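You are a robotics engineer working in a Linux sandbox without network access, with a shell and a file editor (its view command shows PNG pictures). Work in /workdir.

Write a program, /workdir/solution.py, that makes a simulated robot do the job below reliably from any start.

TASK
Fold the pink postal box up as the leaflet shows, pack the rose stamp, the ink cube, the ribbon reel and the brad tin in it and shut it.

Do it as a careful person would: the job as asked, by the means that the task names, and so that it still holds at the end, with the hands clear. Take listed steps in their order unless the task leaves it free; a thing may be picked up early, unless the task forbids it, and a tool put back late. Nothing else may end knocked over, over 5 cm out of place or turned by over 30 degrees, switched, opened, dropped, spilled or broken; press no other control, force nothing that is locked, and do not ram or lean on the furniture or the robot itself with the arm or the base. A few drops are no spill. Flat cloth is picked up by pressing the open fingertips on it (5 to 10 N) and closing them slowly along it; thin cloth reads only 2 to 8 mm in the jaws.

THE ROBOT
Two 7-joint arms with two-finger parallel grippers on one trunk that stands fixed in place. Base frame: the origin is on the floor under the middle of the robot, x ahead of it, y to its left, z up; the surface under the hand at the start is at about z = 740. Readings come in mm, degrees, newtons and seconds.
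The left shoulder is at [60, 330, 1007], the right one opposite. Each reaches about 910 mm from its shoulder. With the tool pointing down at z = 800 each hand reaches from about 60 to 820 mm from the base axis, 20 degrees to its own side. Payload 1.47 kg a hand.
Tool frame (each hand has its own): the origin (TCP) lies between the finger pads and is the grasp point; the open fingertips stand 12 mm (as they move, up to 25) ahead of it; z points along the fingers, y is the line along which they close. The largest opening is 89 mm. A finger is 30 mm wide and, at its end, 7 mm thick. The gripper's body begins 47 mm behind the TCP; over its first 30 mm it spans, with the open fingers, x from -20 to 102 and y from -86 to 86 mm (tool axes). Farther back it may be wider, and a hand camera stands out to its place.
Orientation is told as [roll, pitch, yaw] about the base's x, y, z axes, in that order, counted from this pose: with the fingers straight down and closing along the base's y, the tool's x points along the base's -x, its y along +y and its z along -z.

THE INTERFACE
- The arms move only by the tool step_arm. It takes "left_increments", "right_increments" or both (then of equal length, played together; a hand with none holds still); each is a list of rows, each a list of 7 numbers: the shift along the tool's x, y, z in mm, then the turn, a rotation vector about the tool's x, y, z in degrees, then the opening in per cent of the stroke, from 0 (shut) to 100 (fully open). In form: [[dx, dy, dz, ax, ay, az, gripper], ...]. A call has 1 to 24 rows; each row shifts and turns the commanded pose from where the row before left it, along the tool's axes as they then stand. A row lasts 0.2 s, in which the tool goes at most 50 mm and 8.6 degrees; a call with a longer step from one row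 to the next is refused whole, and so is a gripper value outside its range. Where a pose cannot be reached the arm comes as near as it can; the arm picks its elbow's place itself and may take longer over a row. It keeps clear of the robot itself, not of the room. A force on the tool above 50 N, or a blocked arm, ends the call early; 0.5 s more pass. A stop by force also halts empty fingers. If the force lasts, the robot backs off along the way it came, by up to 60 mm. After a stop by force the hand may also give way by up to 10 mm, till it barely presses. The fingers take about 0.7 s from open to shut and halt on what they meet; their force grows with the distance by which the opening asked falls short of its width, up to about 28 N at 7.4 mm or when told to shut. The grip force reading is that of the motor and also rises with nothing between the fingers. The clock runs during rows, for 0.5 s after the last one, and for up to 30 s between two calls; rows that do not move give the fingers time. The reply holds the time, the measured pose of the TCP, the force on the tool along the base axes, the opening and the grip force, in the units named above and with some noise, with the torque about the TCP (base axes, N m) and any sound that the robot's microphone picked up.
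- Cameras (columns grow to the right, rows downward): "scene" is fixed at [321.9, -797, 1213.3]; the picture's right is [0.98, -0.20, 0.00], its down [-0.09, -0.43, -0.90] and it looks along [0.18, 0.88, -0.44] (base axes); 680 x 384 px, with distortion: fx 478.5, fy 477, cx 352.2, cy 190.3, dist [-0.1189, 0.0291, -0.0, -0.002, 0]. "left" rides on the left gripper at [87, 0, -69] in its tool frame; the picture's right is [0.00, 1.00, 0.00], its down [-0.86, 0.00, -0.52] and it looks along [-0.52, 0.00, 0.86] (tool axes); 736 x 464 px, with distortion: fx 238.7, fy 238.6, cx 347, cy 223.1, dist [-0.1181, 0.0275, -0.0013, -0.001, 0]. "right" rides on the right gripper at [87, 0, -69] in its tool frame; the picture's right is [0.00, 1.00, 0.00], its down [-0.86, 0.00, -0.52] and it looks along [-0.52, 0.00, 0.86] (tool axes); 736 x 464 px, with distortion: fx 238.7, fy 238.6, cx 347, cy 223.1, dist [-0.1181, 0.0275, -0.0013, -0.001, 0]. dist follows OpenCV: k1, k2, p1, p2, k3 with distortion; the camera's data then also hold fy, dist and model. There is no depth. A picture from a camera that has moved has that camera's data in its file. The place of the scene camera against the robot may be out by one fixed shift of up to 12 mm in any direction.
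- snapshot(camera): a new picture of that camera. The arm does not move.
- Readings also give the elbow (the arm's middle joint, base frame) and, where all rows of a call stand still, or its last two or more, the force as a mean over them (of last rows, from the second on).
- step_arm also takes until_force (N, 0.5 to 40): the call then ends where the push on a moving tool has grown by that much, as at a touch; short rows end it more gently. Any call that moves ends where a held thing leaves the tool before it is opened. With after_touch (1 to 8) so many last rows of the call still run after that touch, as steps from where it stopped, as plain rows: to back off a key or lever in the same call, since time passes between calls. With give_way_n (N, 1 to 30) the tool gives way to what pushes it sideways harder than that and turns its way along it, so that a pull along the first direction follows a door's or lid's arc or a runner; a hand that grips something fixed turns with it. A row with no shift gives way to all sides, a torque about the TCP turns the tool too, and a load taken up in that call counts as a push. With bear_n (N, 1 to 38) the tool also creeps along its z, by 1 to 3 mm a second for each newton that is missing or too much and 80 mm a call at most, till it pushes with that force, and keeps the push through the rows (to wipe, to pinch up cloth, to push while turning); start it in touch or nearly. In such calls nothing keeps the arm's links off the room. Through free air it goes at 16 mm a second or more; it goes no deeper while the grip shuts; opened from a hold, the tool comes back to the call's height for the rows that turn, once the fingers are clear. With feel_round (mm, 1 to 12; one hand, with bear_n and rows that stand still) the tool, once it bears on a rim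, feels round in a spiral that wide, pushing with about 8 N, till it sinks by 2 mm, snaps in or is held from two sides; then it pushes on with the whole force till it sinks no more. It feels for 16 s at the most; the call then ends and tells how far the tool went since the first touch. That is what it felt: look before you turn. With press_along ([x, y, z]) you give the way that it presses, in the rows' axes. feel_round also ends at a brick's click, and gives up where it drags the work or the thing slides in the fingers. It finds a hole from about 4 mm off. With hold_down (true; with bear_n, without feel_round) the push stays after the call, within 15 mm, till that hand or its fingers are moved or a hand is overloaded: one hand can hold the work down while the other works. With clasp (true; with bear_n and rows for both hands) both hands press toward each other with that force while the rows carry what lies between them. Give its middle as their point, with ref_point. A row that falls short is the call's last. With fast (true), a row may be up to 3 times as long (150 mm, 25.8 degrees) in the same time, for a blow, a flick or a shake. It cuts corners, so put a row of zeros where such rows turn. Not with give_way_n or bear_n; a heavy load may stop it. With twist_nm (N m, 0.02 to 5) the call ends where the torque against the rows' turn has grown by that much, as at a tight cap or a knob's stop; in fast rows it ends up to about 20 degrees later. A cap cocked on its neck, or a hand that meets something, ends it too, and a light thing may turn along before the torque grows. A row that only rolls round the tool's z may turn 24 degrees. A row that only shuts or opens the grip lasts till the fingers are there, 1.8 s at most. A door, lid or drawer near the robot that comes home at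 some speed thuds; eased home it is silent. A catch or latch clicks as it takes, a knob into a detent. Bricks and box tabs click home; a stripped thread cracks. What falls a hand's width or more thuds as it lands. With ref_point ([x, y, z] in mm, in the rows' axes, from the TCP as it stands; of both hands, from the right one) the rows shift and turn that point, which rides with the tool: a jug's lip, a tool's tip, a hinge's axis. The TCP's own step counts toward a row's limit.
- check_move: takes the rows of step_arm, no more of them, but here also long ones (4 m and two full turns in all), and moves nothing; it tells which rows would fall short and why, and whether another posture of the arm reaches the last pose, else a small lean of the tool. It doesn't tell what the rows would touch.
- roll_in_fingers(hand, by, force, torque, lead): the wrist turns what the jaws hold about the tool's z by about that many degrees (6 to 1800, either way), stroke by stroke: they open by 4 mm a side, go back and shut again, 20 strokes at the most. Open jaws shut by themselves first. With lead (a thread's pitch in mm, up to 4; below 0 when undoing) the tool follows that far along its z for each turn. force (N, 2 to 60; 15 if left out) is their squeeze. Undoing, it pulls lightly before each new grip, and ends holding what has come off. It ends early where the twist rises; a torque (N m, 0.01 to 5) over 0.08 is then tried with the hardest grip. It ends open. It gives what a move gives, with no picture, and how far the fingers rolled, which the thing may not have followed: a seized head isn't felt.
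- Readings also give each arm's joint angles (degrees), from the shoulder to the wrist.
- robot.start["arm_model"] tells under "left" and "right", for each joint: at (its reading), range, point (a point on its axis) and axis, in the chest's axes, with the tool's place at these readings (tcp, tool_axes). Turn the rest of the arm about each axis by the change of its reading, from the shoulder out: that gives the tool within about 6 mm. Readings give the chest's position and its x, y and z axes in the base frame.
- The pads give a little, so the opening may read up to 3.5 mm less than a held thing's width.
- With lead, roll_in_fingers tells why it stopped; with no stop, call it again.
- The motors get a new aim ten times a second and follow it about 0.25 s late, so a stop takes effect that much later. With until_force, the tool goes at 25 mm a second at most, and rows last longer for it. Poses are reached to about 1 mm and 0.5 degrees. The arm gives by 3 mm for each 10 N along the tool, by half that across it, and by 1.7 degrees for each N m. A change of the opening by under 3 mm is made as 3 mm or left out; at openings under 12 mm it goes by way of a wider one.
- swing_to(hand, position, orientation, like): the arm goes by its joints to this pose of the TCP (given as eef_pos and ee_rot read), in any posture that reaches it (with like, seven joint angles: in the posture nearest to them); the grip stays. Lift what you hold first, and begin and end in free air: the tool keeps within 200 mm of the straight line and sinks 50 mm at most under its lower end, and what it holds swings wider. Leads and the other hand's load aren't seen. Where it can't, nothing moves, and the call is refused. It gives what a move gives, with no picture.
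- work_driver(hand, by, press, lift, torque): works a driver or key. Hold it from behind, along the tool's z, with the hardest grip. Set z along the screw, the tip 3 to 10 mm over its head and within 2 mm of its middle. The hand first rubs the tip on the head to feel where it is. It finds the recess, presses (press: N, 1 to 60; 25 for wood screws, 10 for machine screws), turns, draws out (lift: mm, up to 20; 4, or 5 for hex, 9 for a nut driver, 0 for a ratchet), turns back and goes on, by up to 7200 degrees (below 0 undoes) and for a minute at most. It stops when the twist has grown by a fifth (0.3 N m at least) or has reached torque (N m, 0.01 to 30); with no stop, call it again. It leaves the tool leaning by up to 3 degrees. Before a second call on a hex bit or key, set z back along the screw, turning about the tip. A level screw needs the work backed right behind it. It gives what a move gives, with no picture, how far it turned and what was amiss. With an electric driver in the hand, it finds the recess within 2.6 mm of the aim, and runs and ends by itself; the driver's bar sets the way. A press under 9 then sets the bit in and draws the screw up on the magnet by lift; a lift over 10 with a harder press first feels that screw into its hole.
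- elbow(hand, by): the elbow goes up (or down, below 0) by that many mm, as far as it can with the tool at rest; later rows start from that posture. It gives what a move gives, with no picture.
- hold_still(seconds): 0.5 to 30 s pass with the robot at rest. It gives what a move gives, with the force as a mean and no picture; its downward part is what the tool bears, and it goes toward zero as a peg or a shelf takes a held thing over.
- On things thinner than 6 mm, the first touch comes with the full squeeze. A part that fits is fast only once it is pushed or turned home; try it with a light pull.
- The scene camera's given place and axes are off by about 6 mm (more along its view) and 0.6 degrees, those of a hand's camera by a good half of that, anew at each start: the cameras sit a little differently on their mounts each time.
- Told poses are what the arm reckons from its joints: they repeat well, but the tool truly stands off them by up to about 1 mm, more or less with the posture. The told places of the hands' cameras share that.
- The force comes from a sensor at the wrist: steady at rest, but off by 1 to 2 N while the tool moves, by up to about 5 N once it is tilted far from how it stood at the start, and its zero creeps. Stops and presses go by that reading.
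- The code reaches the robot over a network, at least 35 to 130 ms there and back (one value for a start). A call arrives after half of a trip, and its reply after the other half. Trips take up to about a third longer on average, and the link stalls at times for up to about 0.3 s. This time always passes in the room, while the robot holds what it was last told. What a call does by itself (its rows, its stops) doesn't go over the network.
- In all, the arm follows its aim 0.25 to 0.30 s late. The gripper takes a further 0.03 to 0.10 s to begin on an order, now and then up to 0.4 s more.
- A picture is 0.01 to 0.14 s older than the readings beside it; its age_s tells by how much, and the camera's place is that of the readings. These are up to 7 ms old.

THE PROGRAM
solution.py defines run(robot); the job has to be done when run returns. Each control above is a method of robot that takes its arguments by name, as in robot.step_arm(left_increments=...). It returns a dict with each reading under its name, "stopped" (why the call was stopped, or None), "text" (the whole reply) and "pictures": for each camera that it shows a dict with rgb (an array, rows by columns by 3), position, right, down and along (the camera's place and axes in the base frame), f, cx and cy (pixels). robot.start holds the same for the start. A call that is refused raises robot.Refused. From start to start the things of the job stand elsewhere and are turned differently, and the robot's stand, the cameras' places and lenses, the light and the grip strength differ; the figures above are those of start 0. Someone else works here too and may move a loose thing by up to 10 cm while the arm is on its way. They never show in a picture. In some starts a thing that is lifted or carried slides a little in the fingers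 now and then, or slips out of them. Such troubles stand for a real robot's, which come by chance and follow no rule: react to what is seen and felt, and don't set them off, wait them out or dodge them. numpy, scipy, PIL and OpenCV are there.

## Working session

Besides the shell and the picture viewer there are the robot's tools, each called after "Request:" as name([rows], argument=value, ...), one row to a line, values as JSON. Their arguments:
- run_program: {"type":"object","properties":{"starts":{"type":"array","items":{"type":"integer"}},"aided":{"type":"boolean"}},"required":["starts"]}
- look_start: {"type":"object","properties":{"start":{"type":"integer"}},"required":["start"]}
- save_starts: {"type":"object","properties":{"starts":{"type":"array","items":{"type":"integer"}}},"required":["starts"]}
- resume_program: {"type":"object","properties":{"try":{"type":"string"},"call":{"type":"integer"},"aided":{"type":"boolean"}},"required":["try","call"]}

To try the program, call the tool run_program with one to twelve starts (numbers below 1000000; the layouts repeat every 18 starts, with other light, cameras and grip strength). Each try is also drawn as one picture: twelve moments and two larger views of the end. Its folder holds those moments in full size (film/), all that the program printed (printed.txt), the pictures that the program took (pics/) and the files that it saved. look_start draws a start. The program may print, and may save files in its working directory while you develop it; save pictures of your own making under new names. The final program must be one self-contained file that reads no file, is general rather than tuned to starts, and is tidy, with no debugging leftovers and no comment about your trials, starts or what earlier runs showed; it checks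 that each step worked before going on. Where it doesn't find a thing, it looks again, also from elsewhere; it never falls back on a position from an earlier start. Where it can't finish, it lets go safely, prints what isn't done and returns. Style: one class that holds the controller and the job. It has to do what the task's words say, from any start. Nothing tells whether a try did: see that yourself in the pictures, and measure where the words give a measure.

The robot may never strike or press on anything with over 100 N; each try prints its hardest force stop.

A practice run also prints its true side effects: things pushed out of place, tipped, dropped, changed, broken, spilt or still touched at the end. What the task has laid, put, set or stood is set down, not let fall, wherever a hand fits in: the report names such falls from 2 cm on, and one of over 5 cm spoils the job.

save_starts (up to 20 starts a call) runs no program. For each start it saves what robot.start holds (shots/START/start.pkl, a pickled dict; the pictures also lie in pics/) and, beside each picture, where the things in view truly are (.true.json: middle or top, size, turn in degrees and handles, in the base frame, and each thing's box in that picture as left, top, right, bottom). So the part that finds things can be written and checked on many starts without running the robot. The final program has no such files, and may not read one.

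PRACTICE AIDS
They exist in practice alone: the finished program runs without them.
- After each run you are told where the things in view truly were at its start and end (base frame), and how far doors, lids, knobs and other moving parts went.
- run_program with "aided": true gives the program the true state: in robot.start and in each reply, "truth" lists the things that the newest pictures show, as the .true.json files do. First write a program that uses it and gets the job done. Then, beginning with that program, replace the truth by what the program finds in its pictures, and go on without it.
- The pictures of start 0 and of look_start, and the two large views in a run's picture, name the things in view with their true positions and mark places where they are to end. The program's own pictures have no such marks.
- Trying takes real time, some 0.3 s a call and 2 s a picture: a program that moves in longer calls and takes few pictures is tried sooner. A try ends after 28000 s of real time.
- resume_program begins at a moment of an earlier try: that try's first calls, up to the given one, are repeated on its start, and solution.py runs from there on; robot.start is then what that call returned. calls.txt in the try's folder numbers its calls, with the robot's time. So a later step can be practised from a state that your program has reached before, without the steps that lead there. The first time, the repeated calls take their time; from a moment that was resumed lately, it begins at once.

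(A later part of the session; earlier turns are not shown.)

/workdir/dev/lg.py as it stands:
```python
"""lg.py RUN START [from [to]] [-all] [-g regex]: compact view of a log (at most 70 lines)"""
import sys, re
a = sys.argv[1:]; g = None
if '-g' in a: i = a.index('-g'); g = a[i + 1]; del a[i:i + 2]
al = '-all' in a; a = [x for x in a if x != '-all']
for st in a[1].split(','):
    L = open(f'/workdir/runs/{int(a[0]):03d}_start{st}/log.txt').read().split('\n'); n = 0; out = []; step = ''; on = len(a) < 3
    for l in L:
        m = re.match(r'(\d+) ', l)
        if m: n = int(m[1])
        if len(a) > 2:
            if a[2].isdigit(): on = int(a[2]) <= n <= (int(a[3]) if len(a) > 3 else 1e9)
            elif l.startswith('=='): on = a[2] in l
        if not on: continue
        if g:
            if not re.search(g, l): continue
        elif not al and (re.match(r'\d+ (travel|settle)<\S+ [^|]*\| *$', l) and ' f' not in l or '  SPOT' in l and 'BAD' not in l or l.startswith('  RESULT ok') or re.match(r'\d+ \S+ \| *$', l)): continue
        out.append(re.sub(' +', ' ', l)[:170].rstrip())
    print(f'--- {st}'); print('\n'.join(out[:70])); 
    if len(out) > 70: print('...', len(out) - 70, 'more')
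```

```bash
cd /workdir; cat dev/hooks.py; cat src/c_vision.py | sed -n 1,260p
```

```text
# ================================================================== development hooks
import sys, pickle, base64, zlib, time, traceback
np.set_printoptions(suppress=True, precision=1, linewidth=250)
class Counted:
    def __init__(s, robot): s.r, s.n, s.start, s.Refused, s.truth, s.fresh = robot, 0, robot.start, robot.Refused, {}, {}; s.note(robot.start)
    def note(s, reply):
        s.fresh = {t['name'].replace('pink postal box', '').strip() or 'box': t for t in reply.get('truth', [])}; s.truth.update(s.fresh)
    def __getattr__(s, name):
        def call(**k):
            s.n += 1; reply = getattr(s.r, name)(**k); s.note(reply); return reply
        return call
class Done(BaseException): pass
class Dev(BoxPacker):
    def names(s):
        a, b = ('right', 'left')[::s.mirror]
        m = {'front': 'front wall', 'rim': 'wall top', 'inner': 'inner wall', 'back': 'back wall', 'lid': 'lid', 'flap': 'lid flap'}
        for mine, theirs in (('near', a), ('far', b)):
            m.update({mine: theirs + ' side', mine + ' wing': theirs + ' lid wing', mine + ' back ear': theirs + ' back ear', mine + ' front ear': theirs + ' front ear'})
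        return m
    def true_state(s, T):
        ang = {m: T[t]['now'] for m, t in s.names().items() if t in T}; b = T.get('box')
        return (vec(*b['centre'][:2], wrap(b['yaw'] - 180 * (s.mirror > 0))) if b else None), ang
    @staticmethod
    def short(n): return {'front': 'fw', 'rim': 'wt', 'inner': 'iw', 'back': 'bw', 'lid': 'lid', 'flap': 'fl', 'near': 'N', 'far': 'F'}.get(n) or n[0].upper() + ''.join(w[0] for w in n.split()[1:])
    def out(s, *a): print(*a, file=LOG, flush=True)
    def where(s):
        f, names = sys._getframe(2), []
        while f:
            if f.f_code.co_name not in ('move', 'go', 'take', 'attempt', 'work', 'run', 'look', 'track', '<module>', 'logged', 'check_arrival') and f.f_globals is globals(): names.append(f'{f.f_code.co_name}:{f.f_lineno}')
            f = f.f_back
        return '<'.join([names[0].split(':')[0], names[1]]) if len(names) > 1 and names[0].split(':')[0] in ('travel', 'lower', 'wait', 'grip', 'settle', 'withdraw') else ''.join(names[:1])
    def take(s, reply):
        r = BoxPacker.take(s, reply); place, ang = s.true_state(s.robot.fresh); b = s.robot.fresh.get('box'); hs = []
        for c, h in (('F', s.front_hand), ('K', s.back_hand)):
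            v = np.r_[s.tip(h), s.force(h), s.pose(h).gap]
            if abs(v - LAST.get(c, 1e9)).max() > 1.2: LAST[c] = v; hs.append(c + ','.join(f'{x:.1f}' for x in v[:3]) + (' f' + ','.join(f'{x:.0f}' for x in v[3:6]) if abs(v[3:6]).max() > 1.4 else '') + (f' g{v[6]:.0f}' if v[6] > 14 else f" g{v[6]:.1f}/{reply[h + '_finger_force']:.0f}" if v[6] > 1 else ''))
        ch = [f'{s.short(n)}{a:.0f}' for n, a in ang.items() if abs(a - LAST.get(n, 0)) > 1.4 and not LAST.update({n: a})]
        if b and abs(np.r_[place, b['tilt'] or b['centre'][2] - 741] - LAST.get('box', 1e9)).max() > 1.1: LAST['box'] = np.r_[place, b['tilt'] or b['centre'][2] - 741]; ch.append('@' + ','.join(f'{x:.0f}' for x in LAST['box']) + (f" z{b['centre'][2]:.0f}" if b['centre'][2] > 742 else ''))
        s.out(f"{s.robot.n} {s.where()}", *hs, '|', *ch, str(reply.get('heard', ''))[:40], ('STOP ' + ('touch' if 'as was asked' in r else r[8:80])) if r else '')
        print(s.robot.n, round(reply['t']), s.where(), *(np.round(reply[f'{h}_joint angles']).astype(int).tolist() for h in HANDS), file=JOINTS)
        for h in HANDS:
            q = reply[f'{h}_joint angles']
            if (abs(q[6]) > 171 or abs(q[4]) > 171 or abs(q[1]) > 112 or q[3] < 15) and LAST.get(h) != round(q[6] / 4): LAST[h] = round(q[6] / 4); s.out('   LIMIT', h, q)
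        if CONFIG['film'] and re.match(CONFIG['film'], s.where()): s.robot.snapshot(camera=s.front_hand)
        for i, (rx, k) in enumerate(CONFIG['trip']):
            if re.match(rx, s.where()):
                LAST['trip', i] = LAST.get(('trip', i), 0) + 1
                if LAST['trip', i] == k: s.sync(*HANDS); raise RuntimeError('test trip')
        return r
    def check_arrival(s, *hands):
        aims = dict(s.told)
        try: BoxPacker.check_arrival(s, *hands)
        except RuntimeError:
            for h in hands:
                s.out('   SHORT', h, s.to_box(aims[h].position), s.to_box(s.pose(h).position), s.now[f'{h}_joint angles'])
            s.out('   TEXT', ' / '.join(l for l in s.now['text'].split('\n') if not re.match(r'(t|left_[a-z_ ]*|right_[a-z_ ]*|chest [a-z]*|truth):', l))[:400]); raise
    def snap(s, hand):
        v = BoxPacker.snap(s, hand); v['n'] = s.robot.n; v['truth'] = dict(s.robot.fresh); return v
    def state(s): return {k: v for k, v in s.__dict__.items() if k not in ('robot', 'edges', 'now')}
    def track(s, views, unsure=()):
        T = {k: t for v in views for k, t in v['truth'].items()}; place, ang = s.true_state(T)
        rec = dict(pics=[(v['n'], v['hand']) for v in views], unsure=unsure, mirror=s.mirror, mounts=s.mounts, whites=s.whites, place=s.place.copy(), angles=dict(s.angles), creased=list(s.loose), true_place=place, true_angles=ang, where=s.where())
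        LOOKS.append(rec); err = ''; t0 = time.process_time()
        try: BoxPacker.track(s, views, unsure)
        except RuntimeError as e:
            err = str(e)
            if not CONFIG['aid']: s.out('  LOOK failed'); raise
        s.out(f"  LOOK {s.robot.n} cover {s.cover(views):.2f} cpu {time.process_time() - t0:.1f} err {s.place - place if place is not None else None}", ' '.join(f"{s.short(n)}{s.angles[n]:.0f}" + (f"({s.angles[n] - ang[n]:+.0f})" if n in ang else '') for n in s.loose if n in unsure or n in ang and abs(s.angles[n] - ang[n]) > 2.5), err)
        if CONFIG['aid']:
            if place is not None and (abs(s.place - place) > (2.5, 2.5, 1.5)).any(): s.set_place(place); s.out('  OVERRIDE place')
            for n, a in ang.items():
                if abs(s.angles[n] - a) > 4 and n in s.loose: s.angles[n] = a; s.out('  OVERRIDE', n)
    def spot(s, name, views, *a, **k):
        r = BoxPacker.spot(s, name, views, *a, **k); t = {k: t for v in views for k, t in v['truth'].items()}.get(name)
        s.out(f'  SPOT {s.robot.n} {name} {r}', *([t['centre'], t['yaw'], 'tilt', t['tilt']] if t else []), 'BAD' if t and (r is None or np.hypot(*(r[:2] - t['centre'][:2])) > 6) else ''); return r
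    def choose_place(s):
        r = BoxPacker.choose_place(s); s.out('  PLACE', r, 'edge', s.table_edge, 'from', s.place); return r
    def back_off(s):
        s.out('  BACKOFF'); BoxPacker.back_off(s)
    def attempt(s, what, step, *args):
        if CONFIG['until'] and CONFIG['until'] in what: raise Done
        STATES[what] = (s.robot.n, pickle.dumps(Dev.plain(s.state()))); s.out(f'== {what} call {s.robot.n}'); res = []
        def logged(*a):
            if len(res) >= CONFIG['tries']: raise Done
            try: ok = step(*a)
            except Exception as e: res.append(f'!{str(e)[:70]}'); s.out('  SNAG', e); raise
            res.append('ok' if ok else 'no'); s.out('  RESULT', res[-1]); return ok
        try: BoxPacker.attempt(s, what, logged, *args)
        finally:
            if res != ['ok']: print(what, f'[{STATES[what][0]}-{s.robot.n}]', res)
    @staticmethod
    def plain(d):
        d = dict(d); d['told'] = {h: tuple(p) for h, p in d['told'].items()}; d['way_back'] = None; return d
    def unwind(s, hand):
        if not CONFIG['state'] or STATES: BoxPacker.unwind(s, hand); s.out('  UNWIND', hand, s.now[f'{hand}_joint angles'][:3])
    def steps(s):
        steps = BoxPacker.steps(s)
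        return steps[[st[0] for st in steps].index(CONFIG['from']):] if CONFIG['state'] else steps
def run(robot):
    global LOG, LOOKS, STATES, LAST, JOINTS
    LOG, LOOKS, STATES, LAST, JOINTS = open('log.txt', 'w'), [], {}, {}, open('joints.txt', 'w', buffering=1); r = Counted(robot)
    if CONFIG['state']:
        n, st = pickle.loads(zlib.decompress(base64.b64decode(CONFIG['state']))); st = pickle.loads(st); r.start = dict(r.start, arm_model=st['arm_model']); r.n = n
    b = Dev(r)
    if CONFIG['state']: b.__dict__.update(st); b.told = {h: Pose(*p) for h, p in b.told.items()}
    try: b.work()
    except Done: pass
    except Exception: print(traceback.format_exc()[-900:])
    finally:
        pickle.dump(LOOKS, open('looks.pkl', 'wb')); pickle.dump(STATES, open('states.pkl', 'wb'))
        print('end', r.n, 'calls', round(b.now['t']), 's', ' '.join(f'{b.short(n)}{a:.0f}' for n, a in b.true_state(r.truth)[1].items() if abs(a) > .6))
    # ------------------------------------------------------------------ the box's model

    def set_place(self, place):
        """Puts the box frame at `place`: x, y and turn in the base frame."""
        self.place = np.array(place, float)
        self.origin = vec(place[0], place[1], TABLE)
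        self.axes = turn(Z, place[2]) @ np.diag([1, self.mirror, 1])

    def to_box(self, points):
        return (points - self.origin) @ self.axes

    def to_base(self, points):
        return self.origin + np.asarray(points, float) @ self.axes.T

    def panel_frames(self):
        """For each panel, the turn and shift that take its flat outline to where it is."""
        frames = {'floor': (np.eye(3), np.zeros(3))}
        for name, (parent, crease, out, _) in list(PANELS.items())[1:]:
            axes, shift = frames[parent]
            fold, pivot = turn(np.cross(out, Z), self.angles[name]), vec(*crease, 1.5)
            frames[name] = (axes @ fold, shift + axes @ (pivot - fold @ pivot))
        return frames

    @staticmethod
    def panel_edges(name):
        """A panel's corners and edge normals, and points along its edges with their
        normals and with a mark on those that lie on a crease."""
        corners = np.array(PANELS[name][3], float)
        spans = np.roll(corners, -1, 0) - corners
        normals = unit(spans[:, ::-1] * [1, -1])
        normals *= np.sign(((corners - corners.mean(0)) * normals).sum(1))[:, None]
        creases = [(c, out[:2]) for n, (parent, c, out, _) in PANELS.items()
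                   if parent and name in (n, parent)]
        rows = []
        for corner, span, normal in zip(corners, spans, normals):
            length = np.linalg.norm(span)
            creased = any(abs(normal @ out) > .999 and abs((corner - c) @ out) < .1
                          for c, out in creases)
            for along in np.arange(3, length - 2.9, 4):
                x, y = corner + span * along / length
                tab = 3 * (name == 'inner' and normal[1] > .9 and 25 < abs(x) < 61)
                rows.append([x, y + tab, 1.5, *normal, 0, creased])
        rows = np.array(rows)
        return corners, normals, rows[:, :3], rows[:, 3:6], rows[:, 6] > 0

    def depths(self, eye, points, frames):
        """How far along the rays from `eye` to `points` (1 = there) each panel is hit."""
        depths = {}
        for name, (axes, shift) in frames.items():
            corners, normals = self.edges[name][:2]
            start, rays = (eye - shift) @ axes, (points - eye) @ axes
            face = 3.0 if start[2] > 1.5 else 0.0
            depth = (face - start[2]) / (rays[:, 2] + 1e-9)
            hits = start[:2] + rays[:, :2] * depth[:, None]
            inside = (hits @ normals.T < (corners * normals).sum(1) + .5).all(1)
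            depths[name] = np.where(inside & (depth > 0), depth, np.inf)
        return depths

    # ------------------------------------------------------------------ seeing the box

    def snap(self, hand):
        return self.develop(self.robot.snapshot(camera=hand)['pictures'][hand], hand)

    def develop(self, picture, hand):
        """Balances a picture's colours on the gripper's white body and rates them for pink."""
        if hand not in self.whites:
            body = picture['rgb'][-24:, 250:450].reshape(-1, 3).mean(0)
            self.whites[hand] = body / body.mean()
        colour = cv2.GaussianBlur((picture['rgb'] / self.whites[hand]).astype(np.float32), (0, 0), .9)
        red, green, blue = np.moveaxis(colour, 2, 0)
        pink = (red - green - .5 * np.abs(blue - green - .13 * (red - green))) / (colour.sum(2) + 15)
        rows, columns = np.mgrid[4:pink.shape[0]:8, 4:pink.shape[1]:8].reshape(2, -1)
        lens = np.array([[picture['f'], 0, picture['cx']], [0, picture['fy'], picture['cy']], Z])
        rays = cv2.undistortPoints(np.c_[columns, rows] * 1.0, lens, vec(*picture['dist']))[:, 0]
        votes = np.where(pink > .06, 1, -.5 * (colour.sum(2) > 110))[rows, columns]
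        return dict(picture, hand=hand, colour=colour, pink=pink, votes=votes,
                    rays=np.c_[rays, np.ones(len(rays))])

    def camera(self, view):
        """A view's place and axes, corrected by what is known of the camera's mount."""
        axes = np.array([view['right'], view['down'], view['along']], float)
        mount = self.mounts[view['hand']]
        return view['position'] + mount[:3] @ axes, turn(mount[3:], 1) @ axes

    def project(self, view, points):
        """The pixels of base-frame points; those outside the field of view get -1000."""
        position, axes = self.camera(view)
        x, y, z = np.moveaxis((points - position) @ axes.T, -1, 0)
        x, y = x / np.maximum(z, 1), y / np.maximum(z, 1)
        k1, k2, p1, p2, k3 = view['dist']
        r2 = x * x + y * y
        gain = 1 + r2 * (k1 + r2 * (k2 + r2 * k3))
        u = view['f'] * (x * gain + 2 * p1 * x * y + p2 * (r2 + 2 * x * x)) + view['cx']
        v = view['fy'] * (y * gain + p1 * (r2 + 2 * y * y) + 2 * p2 * x * y) + view['cy']
        return np.where(((z > 1) & (r2 < 4))[..., None], np.stack([u, v], -1), -1000)

    @staticmethod
    def sample(image, pixels, outside=np.nan):
        return cv2.remap(image, pixels.astype(np.float32), None, cv2.INTER_LINEAR,
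                         borderValue=[outside] * 3)

    def borders(self, view):
        """The points of the model at which pink should end in this view: their panels,
        their flat places, their pixels and the way out of the pink in the picture."""
        eye, frames = self.to_box(self.camera(view)[0]), self.panel_frames()
        parts = []
        for name, (axes, shift) in frames.items():
            _, _, flat, normals, creased = self.edges[name]
            rays = flat - (eye - shift) @ axes
            pixel = np.linalg.norm(rays, axis=1, keepdims=True) / view['f']
            along = np.cross(normals, Z)
            out = unit(np.cross(rays, along))
            out *= np.sign((out * normals).sum(1, keepdims=True))
            flat = flat + np.where(creased[:, None], 1.5 * out, -1.5 * Z * np.sign(rays[:, 2:]))
            fluted = ~creased & (-3 * (unit(rays) * normals).sum(1) > 2 * pixel[:, 0])
            parts.append((np.full(len(flat), name), flat, flat @ axes.T + shift,
                          out @ axes.T * pixel, along @ axes.T, fluted))
        names, flat, points, out, along, fluted = map(np.concatenate, zip(*parts))
        within = self.depths(eye, points - 4 * out, frames)
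        own = np.select([names == name for name in within], list(within.values()))
        beyond = np.min(list(self.depths(eye, points + 3 * out, frames).values()), 0)
        pixels, ahead, aside = (self.project(view, self.to_base(points + step))
                                for step in (0, along, out))
        normals = (ahead - pixels)[:, ::-1] * [1, -1]
        normals *= ((aside - pixels) * normals).sum(1, keepdims=True)
        keep = (np.isfinite(own) & (own <= np.min(list(within.values()), 0))
                & (beyond > np.where(fluted, 1.05, 1e6)) & normals.any(1)
                & (pixels > 5).all(1) & (pixels < vec(*view['pink'].shape[::-1]) - 6).all(1))
        return names[keep], flat[keep], pixels[keep], unit(normals[keep])

    def match(self, view, reach):
        """Pairs the model's border points with where pink ends within `reach` pixels."""
        names, flat, pixels, normals = self.borders(view)
        if not len(names):
            return names, flat, pixels, normals, np.zeros(0)
        steps = np.arange(-reach - 4, reach + 4.1, .5)
        line = pixels[:, None] + steps[:, None] * normals[:, None]
        pink = np.nan_to_num(self.sample(view['pink'], line))
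        amount = pink * self.sample(view['colour'], line).sum(2)
        drop = np.nan_to_num(amount[:, 4:-10] - amount[:, 10:-4])
        peak = ((drop[:, 1:-1] >= np.maximum(drop[:, :-2], drop[:, 2:]))
                & (drop[:, 1:-1] > np.maximum(5, .45 * amount[:, 5:-11])) & (pink[:, 4:-12] > .06)
                & (np.minimum(pink[:, 11:-5], pink[:, 15:-1]) < .055))
        worth = peak * drop[:, 1:-1] / (1 + (steps[8:-8] / reach) ** 2)
        rows, best = np.arange(len(names)), worth.argmax(1)
        before, top, after = (drop[rows, best + i] for i in range(3))
        offsets = steps[8 + best] + .25 * (after - before) / (2 * top - before - after + 1e-6)
        keep = peak[rows, best]
        found = pixels + offsets[:, None] * normals
        return names[keep], flat[keep], found[keep], normals[keep], offsets[keep]

    def fit(self, views, free=(), mounts=False, reaches=(10, 6, 3, 2, 2)):
        """Fits the box's place, the `free` panels' angles and, if asked, the cameras'
        mounts to the views. Returns how many border points agree with the result."""
        def load(state):
            self.set_place(state[:3])
            self.angles.update(zip(free, state[3:]))
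            if mounts:
                self.mounts = dict(zip(HANDS, state[-12:].reshape(2, 6)))

        def errors(state):
            load(state)
            frames, parts = self.panel_frames(), []
            for view, (names, flat, found, normals, _) in zip(views, matches):
                points = flat.copy()
                for name in set(names):
                    points[names == name] = flat[names == name] @ frames[name][0].T + frames[name][1]
                pixels = self.project(view, self.to_base(points))
                parts.append(((pixels - found) * normals).sum(1))
            return np.concatenate(parts)

        guess = vec(*self.place, *(self.angles[name] for name in free))
        spread = vec(10, 10, 3, *[5] * len(free))
        state = guess.copy()
        if mounts:
            state = np.r_[state, self.mounts['left'], self.mounts['right']]
            guess, spread = np.r_[guess, np.zeros(12)], np.r_[spread, ([2] * 3 + [.4] * 3) * 2]
        for reach in reaches:
            matches = [self.match(view, reach) for view in views]
            error = errors(state)
            slopes = np.stack([errors(state + d) - error for d in np.eye(len(state)) * .02], 1) / .02
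            step = np.zeros(len(state))
            for _ in range(6):
                weight = 1 / (1 + ((error + slopes @ step) / (reach / 3)) ** 2)
                normal = slopes.T * weight @ slopes + np.diag(spread ** -2)
                step = np.linalg.solve(normal, (guess - state) / spread ** 2 - slopes.T * weight @ error)
            state = state + step
            load(state)
        return int((np.abs(errors(state)) < 1).sum())

    def cover(self, views):
        """The share of the pink in the views that the model covers, less what else it covers."""
        frames, covered = self.panel_frames(), 0
        for view in views:
            position, axes = self.camera(view)
            depths = self.depths(self.to_box(position), self.to_box(position + view['rays'] @ axes), frames)
            covered += view['votes'] @ np.isfinite(np.min(list(depths.values()), 0))
        return covered / (1 + sum((view['votes'] > 0).sum() for view in views))

    def scan(self, views, name):
        """Tries all angles of a panel, and leaves the expected one only for good reason."""
        expected, scores = self.angles[name], {}
        for angle in expected + np.arange(-180, 180, 5):
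            if -45 < angle < 125:
                self.angles[name] = angle
                scores[angle] = self.cover(views) - 1e-4 * abs(angle - expected)
        self.angles[name] = max(scores, key=scores.get)

    def search(self, views):
        """Slides and turns the model for as long as it then covers more of the pink."""
        best, place = self.cover(views), self.place
        for size in (40, 20, 10, 5, 2.5):
            for _ in range(8):
                start = place
                for step in np.r_[np.eye(3), -np.eye(3)] * (size, size, size / 3):
                    self.set_place(place + step)
                    if (score := self.cover(views)) > best:
                        best, place = score, self.place
                if place is start:
                    break
        self.set_place(place)

    def look(self, *unsure):
        """Finds the box anew with both hands' cameras. The `unsure` panels may stand anyhow."""
        self.track([self.snap(hand) for hand in HANDS], unsure)

    def track(self, views, unsure=()):
        self.loose += [name for name in unsure if name not in self.loose]
        for name in unsure:
            self.scan(views, name)
        if self.cover(views) < .8:
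            self.search(views)
            for name in unsure:
                self.scan(views, name)
        if self.fit(views, self.loose) < 40 or self.cover(views) < .6:
            raise RuntimeError('the box is not seen well enough')

    @staticmethod
    def table_grid(height, cell=4, middle=(520, 0), reach=(420, 720)):
        """Base-frame points at a height over the table, rows along x, columns along y."""
        x, y = np.mgrid[-reach[0]:reach[0]:cell, -reach[1]:reach[1]:cell]
        return np.stack([x + middle[0], y + middle[1], np.full(x.shape, TABLE + height)], -1)

    def find_blank(self, views):
        """Searches the table for the flat blank's outline. Returns its middle and turn."""
        grid = self.table_grid(3)
        votes = np.array([self.sample(view['pink'], self.project(view, grid)) for view in views])
        pink = np.where((votes > .05).any(0), 1., np.where(np.isnan(votes).all(0), 0., -1.))
        best = (0, None)
        for yaw in range(-180, 180, 3):
            shape = np.zeros((181, 181), np.uint8)
            for *_, outline in PANELS.values():
                corners = np.array(outline) @ turn(Z, yaw)[:2, :2].T / 4 + 90
                cv2.fillPoly(shape, [np.round(corners[:, ::-1]).astype(np.int32)], 1)
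            ring = cv2.dilate(shape, np.ones((9, 9))) - shape
            score = cv2.filter2D(pink, -1, (shape - 2. * ring) / (shape + 2 * ring).sum(),
                                 borderType=cv2.BORDER_CONSTANT)
            if score.max() > best[0]:
                best = (score.max(), vec(*grid.reshape(-1, 3)[score.argmax(), :2], yaw))
        return best[1] if best[0] > .6 else None
```

```bash
cd /workdir; python3 dev/lg.py 72 36 203 275 -all
```

```text
--- 36
204 travel<roll_front:1175 F30.0,204.4,76.0 |
205 travel<roll_front:1175 |
 LOOK 207 cover 0.96 cpu 1.2 err [-0.7 0.7 -0.6] fw1(+1) wt-2(-2) iw0(+0)
208 lift_edge:1059 F29.8,202.0,27.1 |
209 lower<lift_edge:1060 F30.0,201.6,3.1 |
210 settle<lift_edge:1061 |
211 lift_edge:1063 F29.5,201.6,0.0 |
212 lift_edge:1063 F29.6,201.6,-0.4 f-0,-1,2 |
213 lift_edge:1073 F29.9,200.9,-0.3 f0,2,3 K-1.0,-39.9,3.7 f-1,1,31 |
214 lift_edge:1073 F29.8,197.6,-0.1 K-1.0,-39.9,3.6 f-0,-0,31 |
215 lift_edge:1073 F29.8,197.6,-0.1 f1,0,3 |
216 lift_edge:1073 F29.8,197.5,-0.2 f-0,2,4 K-0.9,-39.9,3.7 f2,-0,28 |
217 lift_edge:1073 F29.4,196.9,-0.3 f1,5,2 K-0.9,-39.9,3.6 f-0,-1,31 |
218 lift_edge:1073 F29.5,196.5,-0.3 f0,8,3 K-1.0,-39.9,3.6 f-1,-2,32 |
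219 lift_edge:1073 F29.7,196.0,-0.3 f-2,11,6 K-1.0,-40.0,3.7 f1,-4,29 |
220 lift_edge:1075 F29.8,155.6,51.5 f1,4,8 | wt11 iw66
221 lift_edge:1076 F29.8,206.4,7.6 K-1.1,-40.1,3.6 f-0,-0,31 | wt3 iw30
222 roll_front:1180 F30.4,152.2,20.7 f1,5,2 | fw5 wt15 iw71
223 roll_front:1185 F29.9,61.5,76.9 f-1,1,2 | fw90 wt10 iw50
224 roll_front:1186 F30.4,51.2,75.1 f-0,1,2 | wt12 iw58 Ffe90
225 roll_front:1187 F30.3,75.1,76.0 f1,-1,2 g48 | fw85 iw65
226 roll_front:1195 F30.4,72.0,63.2 f1,-1,3 g52 | fw87 wt15 iw80
227 roll_front:1195 F30.4,71.4,51.4 f1,-0,3 g44 | fw85 iw98
228 roll_front:1195 F30.2,70.2,41.8 f0,-1,3 g31 | fw88 wt13 iw118
229 roll_front:1195 F30.1,72.6,34.2 f-0,-2,4 g20 | fw90 iw138
230 roll_front:1198 F30.6,73.0,32.9 f-4,-1,12 g18 | wt16
231 withdraw<let_go:1038 F30.8,73.2,31.7 f-3,-1,10 g18 K-3.1,-99.3,83.7 | wt20
232 roll_front:1200 F30.9,73.4,31.3 f-2,-2,8 g18 K-57.9,76.8,62.2 | wt22 iw136
233 settle<roll_front:1202 |
234 roll_front:1204 K-58.1,76.3,57.9 f-0,0,6 |
235 roll_front:1206 F31.1,74.5,29.5 f-1,-0,10 g16 K-58.3,75.9,57.1 f-1,-1,17 | wt30 iw132
236 roll_front:1207 F31.2,76.5,27.9 f-1,-0,11 g12.8/11 K-58.0,75.5,56.4 f-1,-2,24 | wt42 iw128
237 press_rim:1170 F30.8,79.0,24.5 f-0,1,1 g9.2/28 K-58.2,73.0,54.6 f-0,-1,2 | wt66 iw113 STOP in row 2 (left hand): the held thing left the tool; the commanded pose i
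 SNAG test trip
 BACKOFF
238 back_off:1385 |
239 withdraw<back_off:1388 K-59.6,39.3,137.4 |
240 back_off:1385 |
241 grip<back_off:1387 F32.1,77.2,27.5 g55 | fw85 wt43 iw97 @419,9,4,0
242 withdraw<back_off:1388 F55.3,77.5,113.8 g54 | fw52 wt36 iw80 Ffe88 @425,6,2,0
243 park:398 F-13.7,394.4,264.0 |
244 park:398 K-62.4,-403.4,265.4 |
245 travel<view_from:749 F63.5,179.5,269.3 K40.4,-199.1,269.8 |
246 travel<view_from:749 |
249 travel<view_from:749 F181.9,132.3,267.9 K163.0,-167.0,268.9 |
250 travel<view_from:749 |
 SPOT 252 rose stamp [595. 273. 117.] [595.0, 272.0, 750.0] 115.0 tilt 0
 SPOT 252 ink cube [634. 69. 72.] [636.0, 68.0, 750.0] -111.0 tilt 0
 SPOT 252 ribbon reel [673. -30. 0.] [673.0, -29.0, 750.0] 141.0 tilt 0
 SPOT 252 brad tin [ 655. -294. 0.] [655.0, -295.0, 750.0] -135.0 tilt 0
 LOOK 252 cover 0.77 cpu 13.5 err [-0.8 1.1 0.4] N91 Nbe89(-2) Nfe91(+2) F88(-4) Fbe91(-0) Ffe90(+2) fw53(+0) wt37(+1) iw79(-0)
253 travel<hold_floor:1005 F172.3,135.9,268.1 K-0.8,-39.9,75.5 |
254 travel<hold_floor:1005 |
 LOOK 256 cover 0.95 cpu 0.2 err [-1.1 0.5 0.3] Nfe95(+6) wt39(+3)
257 hold_floor:1007 K-0.7,-41.0,14.9 |
258 hold_floor:1009 K-0.4,-40.3,5.3 | STOP touch
259 hold_floor:1011 K-1.0,-41.4,4.1 f4,4,17 |
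260 hold_floor:1011 K-1.1,-41.3,4.0 f3,3,28 |
261 travel<roll_front:1175 F29.4,203.8,75.3 |
262 travel<roll_front:1175 |
 LOOK 264 cover 0.96 cpu 1.3 err [-1.2 4.7 0.3] Nbe86(-5) Nfe96(+7) Fbe82(-9) fw56(+5) wt37(+1) iw77(-3)
265 travel<roll_front:1189 F30.6,84.2,90.0 g89 K-1.3,-44.7,3.9 f2,2,29 |
266 travel<roll_front:1189 |
267 lower<roll_front:1190 F30.1,83.0,35.3 g89 |
268 roll_front:1191 F31.2,43.7,63.1 g89 | fw81
269 roll_front:1192 F30.8,66.4,56.9 g42 |
270 roll_front:1195 F30.3,72.2,61.8 g52 | fw52
271 roll_front:1195 F29.8,71.9,53.4 f-4,3,10 g44 | fw50 wt39 iw83 Nfe89
272 roll_front:1195 F30.8,75.6,52.3 f-13,12,31 g35 | fw47 wt59 iw64
 SNAG the inner wall jams
... 4 more
```

```bash
cd /workdir; python3 dev/lg.py 72 39 236 300 -all | cut -c1-150
```

```text
--- 39
236 roll_front:1186 F29.3,50.7,75.7 f-1,1,2 | wt12 iw57
237 roll_front:1187 F30.1,74.7,75.5 f0,-0,3 g48 | fw87 iw63
238 roll_front:1195 F30.2,71.6,63.2 f-0,-0,3 g52 | fw89 wt15 iw78
239 roll_front:1195 F30.1,71.9,52.3 f-0,-0,3 g44 | fw86 iw97
240 roll_front:1195 F30.3,70.3,42.4 f-0,-1,4 g31 | fw88 iw117
241 roll_front:1195 F30.5,72.4,34.6 f-0,-2,5 g19 | fw90 wt13 iw139
242 roll_front:1198 F30.2,72.2,33.5 f-4,-1,14 g18 | wt17
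243 withdraw<let_go:1038 F30.5,72.8,32.6 f-2,-2,10 g17 K-1.7,-99.9,84.8 | wt20 iw136
244 roll_front:1200 K-59.0,76.4,61.4 | wt23
245 settle<roll_front:1202 |
246 roll_front:1204 K-59.1,76.0,58.2 f-2,-1,6 | wt24 iw135
247 roll_front:1206 F30.9,74.4,29.5 f-1,-1,10 g15 K-59.0,75.8,57.3 f-3,-2,17 | wt34 iw131
248 roll_front:1207 F31.1,76.4,27.7 f-0,-1,10 g12.4/12 K-58.9,75.4,56.4 f-2,-2,25 | wt44 iw127 bw-2
249 press_rim:1170 F29.4,78.3,22.5 g9.2/2 K-58.4,72.9,54.7 f-1,-2,2 | wt65 iw115 STOP in row 2 (right hand): the held thing left the tool; the command
 SNAG test trip
 BACKOFF
250 back_off:1385 |
251 withdraw<back_off:1388 K-59.9,39.6,137.2 | wt61 iw118
252 back_off:1385 F29.1,77.3,22.7 g9.2/2 |
253 grip<back_off:1387 F30.1,76.9,25.2 g54 | fw86 wt43 iw99 bw0 @412,-47,4,0
254 withdraw<back_off:1388 F53.1,77.2,112.3 g55 | fw58 wt36 iw85 bw3 Ffe89 @431,-50,6,12 z790
255 park:398 F-56.7,352.2,267.0 g53 | fw36 wt18 iw106 lid2 @370,-337,1,35 z914
256 unwind:390 |
 UNWIND right [31.8, -37.0, -33.7]
257 park:398 K0.9,-444.4,265.8 | bw1
258 travel<view_from:749 F48.5,148.3,272.4 g52 K75.7,-228.4,269.3 | fw30 wt16 iw108 @417,-196,90,43 z912
259 travel<view_from:749 |
262 travel<view_from:749 F170.7,117.5,271.5 g52 K192.3,-181.5,268.4 | fw36 wt19 @581,-87,0,36 z921
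263 travel<view_from:749 |
 SPOT 265 rose stamp [346. 588. 99.] [642.0, 53.0, 750.0] -157.0 tilt 0 BAD
 SPOT 265 ink cube [ 655. -150. 81.] [654.0, -149.0, 750.0] 173.0 tilt 0
 SPOT 265 ribbon reel None [636.0, 124.0, 750.0] -177.0 tilt 0 BAD
 SPOT 265 brad tin [ 643. -270. 0.] [644.0, -270.0, 750.0] -132.0 tilt 0
266 travel<view_from:749 F61.9,89.6,191.8 g52 K80.4,-170.2,189.9 | fw38 lid10 Nfe99 Ffe99 @470,-66,0,34 z844
267 travel<view_from:749 |
270 travel<view_from:749 F106.4,313.2,273.4 g52 K156.5,-385.7,268.8 | fw36 Nfe90 Ffe91 @531,-288,0,36 z922
271 travel<view_from:749 |
274 park:398 K-0.0,-445.7,265.5 |
275 unwind:390 |
 UNWIND left [31.8, -37.2, -33.7]
276 travel<view_from:749 F-14.3,335.2,301.5 g52 K38.8,-423.7,299.5 | fw23 wt14 bw-0 @380,-384,90,53 z931
277 travel<view_from:749 |
280 travel<view_from:749 F-82.7,139.1,302.3 g52 K-55.4,-239.5,298.0 | fw16 wt12 @311,-192,90,61 z924
281 travel<view_from:749 |
 SPOT 283 rose stamp [640. 51. 18.] [642.0, 53.0, 750.0] -157.0 tilt 0
 SPOT 283 ink cube [ 655. -150. 81.] [654.0, -149.0, 750.0] 173.0 tilt 0
 SPOT 283 ribbon reel [637. 123. 0.] [636.0, 124.0, 750.0] -177.0 tilt 0
 SPOT 283 brad tin [ 643. -270. 0.] [644.0, -270.0, 750.0] -132.0 tilt 0
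 LOOK failed
 BACKOFF
284 back_off:1385 F-67.7,-47.5,302.4 g52 K-243.7,-384.5,298.1 |
285 withdraw<back_off:1388 K-243.4,-384.0,388.7 |
286 back_off:1385 |
287 grip<back_off:1387 F-67.6,-47.4,312.6 g89 | @479,107,134,34 thud
288 withdraw<back_off:1388 F-68.0,-47.5,403.1 g89 | @522,154,146,-739 thud
289 park:398 F64.9,120.1,265.2 |
290 park:398 K-304.1,-589.4,266.4 |
291 travel<view_from:749 F48.3,-108.6,269.9 K-127.1,-445.0,271.1 |
292 travel<view_from:749 |
295 travel<view_from:749 F135.5,-199.0,269.6 K-3.0,-464.7,268.6 |
296 travel<view_from:749 |
 SPOT 298 rose stamp [643. 51. 27.] [642.0, 53.0, 750.0] -157.0 tilt 0
 SPOT 298 ink cube [ 655. -150. 81.] [654.0, -149.0, 750.0] 173.0 tilt 0
 SPOT 298 ribbon reel [637. 123. 0.] [636.0, 124.0, 750.0] -177.0 tilt 0
 SPOT 298 brad tin [ 643. -270. 0.] [644.0, -270.0, 750.0] -132.0 tilt 0
 LOOK failed
 BACKOFF
299 back_off:1385 F531.1,-165.4,269.7 K657.7,-436.9,268.6 |
300 withdraw<back_off:1388 K657.9,-435.8,357.8 |
```

```bash
cd /workdir; python3 dev/lg.py 72 36,39 "near side" -all | cut -c1-140; cat dev/lift.py
```

```text
--- 36
== fold the near side wall call 19
20 park:398 F76.9,115.7,189.5 K-166.3,-365.6,266.1 |
21 unwind:390 |
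 UNWIND right [31.1, -36.9, -33.2]
22 travel<hold_floor:1005 F30.4,26.0,74.8 |
23 travel<hold_floor:1005 |
 LOOK 25 cover 0.99 cpu 0.1 err [-0.1 1. 0.2]
26 hold_floor:1007 F30.6,25.4,13.1 |
27 hold_floor:1009 F30.2,25.0,5.2 | STOP touch
28 hold_floor:1011 F30.3,25.3,3.9 f4,-4,16 K-167.5,-364.7,265.7 |
29 hold_floor:1011 F30.3,25.3,3.9 f3,-4,27 |
30 travel<fold_side:1101 K-144.9,-35.5,74.3 |
31 travel<fold_side:1101 |
 LOOK 33 cover 0.96 cpu 0.4 err [0. 0.3 0.2] N-1(-1)
34 lift_edge:1059 K-143.8,-35.1,27.1 |
35 lower<lift_edge:1060 K-143.6,-35.2,3.7 |
36 settle<lift_edge:1061 |
37 lift_edge:1063 K-142.4,-35.0,-0.2 |
38 lift_edge:1063 K-142.4,-34.8,-0.3 f0,-0,2 |
39 lift_edge:1073 F30.2,26.2,3.8 f1,-2,30 K-141.4,-34.9,-0.3 f-2,-1,4 |
40 lift_edge:1073 F30.2,26.2,3.8 f-0,0,31 K-138.7,-34.4,0.8 |
41 lift_edge:1073 K-138.7,-34.3,0.9 f-0,-1,3 |
42 lift_edge:1073 K-137.6,-34.4,1.3 f-3,0,6 |
43 lift_edge:1073 K-134.5,-33.6,2.3 f-1,1,3 |
44 lift_edge:1075 F30.2,26.2,3.8 f1,-1,30 K-111.9,-33.6,40.3 |
45 lift_edge:1076 F30.2,26.2,3.8 f0,0,31 K-147.0,-34.8,6.9 |
46 fold_side:1107 K-118.2,-47.0,33.0 |
47 fold_side:1110 K-118.2,-48.2,64.8 |
 RESULT no
48 travel<fold_side:1101 K-145.1,-34.4,75.4 |
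49 travel<fold_side:1101 |
 LOOK 51 cover 0.96 cpu 0.4 err [ 0.1 -0. 0.2] N-0(-0)
52 lift_edge:1059 K-143.1,-34.9,27.0 |
53 lower<lift_edge:1060 K-142.6,-35.3,3.1 |
54 settle<lift_edge:1061 |
55 lift_edge:1063 K-143.2,-35.3,0.0 |
56 lift_edge:1063 K-143.4,-35.1,-0.4 f-0,-0,3 |
57 lift_edge:1073 K-142.2,-34.5,-0.3 f-2,-1,4 |
58 lift_edge:1073 K-139.1,-34.0,0.1 |
59 lift_edge:1073 K-139.9,-34.7,-0.2 |
60 lift_edge:1073 K-139.8,-34.8,-0.2 f-2,0,4 |
61 lift_edge:1073 F30.2,26.5,3.8 f2,-1,30 K-138.5,-34.5,-0.2 f-4,-0,1 |
62 lift_edge:1073 K-138.3,-34.5,-0.2 f-8,-1,5 |
63 lift_edge:1073 F30.3,26.5,3.9 f5,-1,29 K-138.0,-34.6,-0.2 f-10,1,1 |
64 lift_edge:1073 F30.3,26.5,3.8 f4,-0,31 K-137.7,-34.5,-0.3 f-12,-1,4 |
65 lift_edge:1075 K-120.0,-35.6,37.1 f-11,-1,5 | N48
66 lift_edge:1076 F30.7,26.4,3.8 f-0,0,31 K-147.7,-34.8,7.0 | N19
67 fold_side:1107 K-120.8,-47.5,31.7 f-4,-0,-1 | N59
68 fold_side:1112 K-53.8,-47.3,19.9 f-11,1,25 | N148 Nbe-28 Nfe-28
69 wait<fold_side:1113 K-50.9,-47.3,14.7 f-1,2,12 | N158 Nbe-71 Nfe-71
70 fold_side:1114 K-113.0,-47.2,75.0 | N91 Nbe-38 Nfe-38
 LOOK 72 cover 0.94 cpu 1.0 err [ 0.1 -0.1 -0.3] N91(-0) Nbe-38(-0) Nfe-36(+2)
 RESULT ok
--- 39
== fold the near side wall call 19
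20 park:398 F-114.7,323.5,266.3 K23.8,-198.6,189.9 | @470,-68,4,0
21 unwind:390 |
 UNWIND right [31.0, -37.0, -32.9]
22 travel<hold_floor:1005 K30.6,-24.6,75.1 |
23 travel<hold_floor:1005 |
 LOOK 25 cover 0.99 cpu 0.1 err [ 1.2 -1.4 0.2]
26 hold_floor:1007 K30.1,-24.7,14.0 |
27 hold_floor:1009 K30.1,-25.4,5.5 | STOP touch
28 hold_floor:1011 K30.0,-25.5,4.2 f3,4,19 |
29 hold_floor:1011 F-116.0,323.0,265.8 K30.1,-25.6,4.2 f2,2,29 |
30 travel<fold_side:1101 F-145.4,35.1,75.0 |
31 travel<fold_side:1101 |
 LOOK 33 cover 0.96 cpu 0.4 err [ 0.5 -2.1 0.3] N-0(-0)
34 lift_edge:1059 F-142.2,35.0,26.9 |
35 lower<lift_edge:1060 F-142.8,34.5,3.5 |
36 settle<lift_edge:1061 |
37 lift_edge:1063 F-143.1,34.8,-0.1 |
38 lift_edge:1063 F-142.6,35.4,-0.4 f-0,1,3 |
39 lift_edge:1073 F-141.6,35.0,-0.5 f-2,1,3 |
40 lift_edge:1073 F-139.0,34.2,0.6 f-1,0,2 K29.7,-26.3,4.1 f0,-0,32 |
41 lift_edge:1073 K29.7,-26.3,4.2 f1,0,30 |
42 lift_edge:1073 F-139.0,34.4,0.7 f1,-1,3 |
43 lift_edge:1073 F-138.7,34.4,0.3 f-1,0,2 K29.7,-26.3,4.1 f-0,0,32 |
44 lift_edge:1073 F-138.1,34.6,0.9 f-3,-0,6 |
45 lift_edge:1073 F-136.7,34.2,2.1 f-3,0,4 |
46 lift_edge:1075 F-114.0,33.9,39.8 |
47 lift_edge:1076 F-147.2,34.1,7.0 K29.7,-26.3,4.2 f1,0,30 |
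48 fold_side:1107 F-117.4,47.3,33.4 |
49 fold_side:1110 F-118.5,47.9,65.2 |
 RESULT no
50 travel<fold_side:1101 F-144.2,35.3,75.2 |
51 travel<fold_side:1101 |
 LOOK 53 cover 0.97 cpu 0.4 err [ 0.4 -2.1 0.3] N-0(-1)
54 lift_edge:1059 F-143.6,34.7,27.0 |
55 lower<lift_edge:1060 F-142.8,35.2,3.1 |
56 settle<lift_edge:1061 |
57 lift_edge:1063 F-143.1,34.4,0.5 |
58 lift_edge:1063 F-143.3,34.4,-0.4 f-1,-1,3 |
59 lift_edge:1073 F-140.4,34.0,-0.3 K29.8,-26.2,4.1 f0,-1,32 |
60 lift_edge:1073 F-139.7,33.7,-0.3 f-1,1,2 |
61 lift_edge:1073 F-139.5,34.1,-0.2 f-3,-0,1 K29.8,-26.2,4.2 f1,0,30 |
62 lift_edge:1073 F-139.2,34.0,-0.4 f-6,-1,2 |
63 lift_edge:1073 F-138.8,34.0,-0.4 f-9,1,5 K29.8,-26.3,4.2 f3,0,30 |
64 lift_edge:1073 F-138.7,34.2,-0.5 f-12,1,3 K29.8,-26.3,4.2 f4,1,31 |
65 lift_edge:1073 F-138.2,34.3,-0.3 f-12,0,2 |
66 lift_edge:1075 F-120.5,35.5,37.2 f-10,2,5 | N48 @472,-69,5,0
67 lift_edge:1076 F-147.3,34.1,7.8 K30.4,-26.1,4.1 f-0,0,31 | N19
68 fold_side:1107 F-120.2,47.6,31.4 f-3,1,-2 K30.5,-26.3,3.9 f1,-1,32 | N61
69 fold_side:1112 F-53.3,47.3,20.0 f-12,1,28 | N148 Nbe-29 Nfe-29
70 wait<fold_side:1113 F-50.8,47.1,14.8 f-1,-2,11 | N159 Nbe-71 Nfe-71
71 fold_side:1114 F-112.4,47.7,74.8 | N92 Nbe-38 Nfe-38
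 LOOK 73 cover 0.94 cpu 1.1 err [ 0.5 -1.4 -0.1] N92(+1) Nbe-36(+2) Nfe-39(-1)
 RESULT ok
"""lift.py RUN...: traces of the edge lifts: x,z,fx,fz per call"""
import sys, glob, re
for run in sys.argv[2:]:
  for d in sorted(glob.glob(f'/workdir/runs/{int(run):03d}_start*')):
    out = []; step = ''
    for l in open(d + '/log.txt'):
        if l.startswith('=='): step = l
        if sys.argv[1] in step and re.match(r'\d+ lift_edge', l):
            for m in re.finditer(r'[FK](-?[\d.]+),(-?[\d.]+),(-?[\d.]+)(?: f(-?\d+),(-?\d+),(-?\d+))?', l):
                x, y, z = map(float, m.groups()[:3]); fx, fy, fz = (int(v or 0) for v in m.groups()[3:])
                if 'wall' in sys.argv[1] and 'front' in sys.argv[1]: x, fx = y - 60, fy
                if abs(x) > 100 and (z < 5 or abs(x) < 135): out.append(f'{abs(x):.1f}/{z:.1f}({abs(fx)},{fz})' + (' |' if z > 20 else ''))
    print(d.split('/')[-1][1:].replace('start', ''), *out)
```

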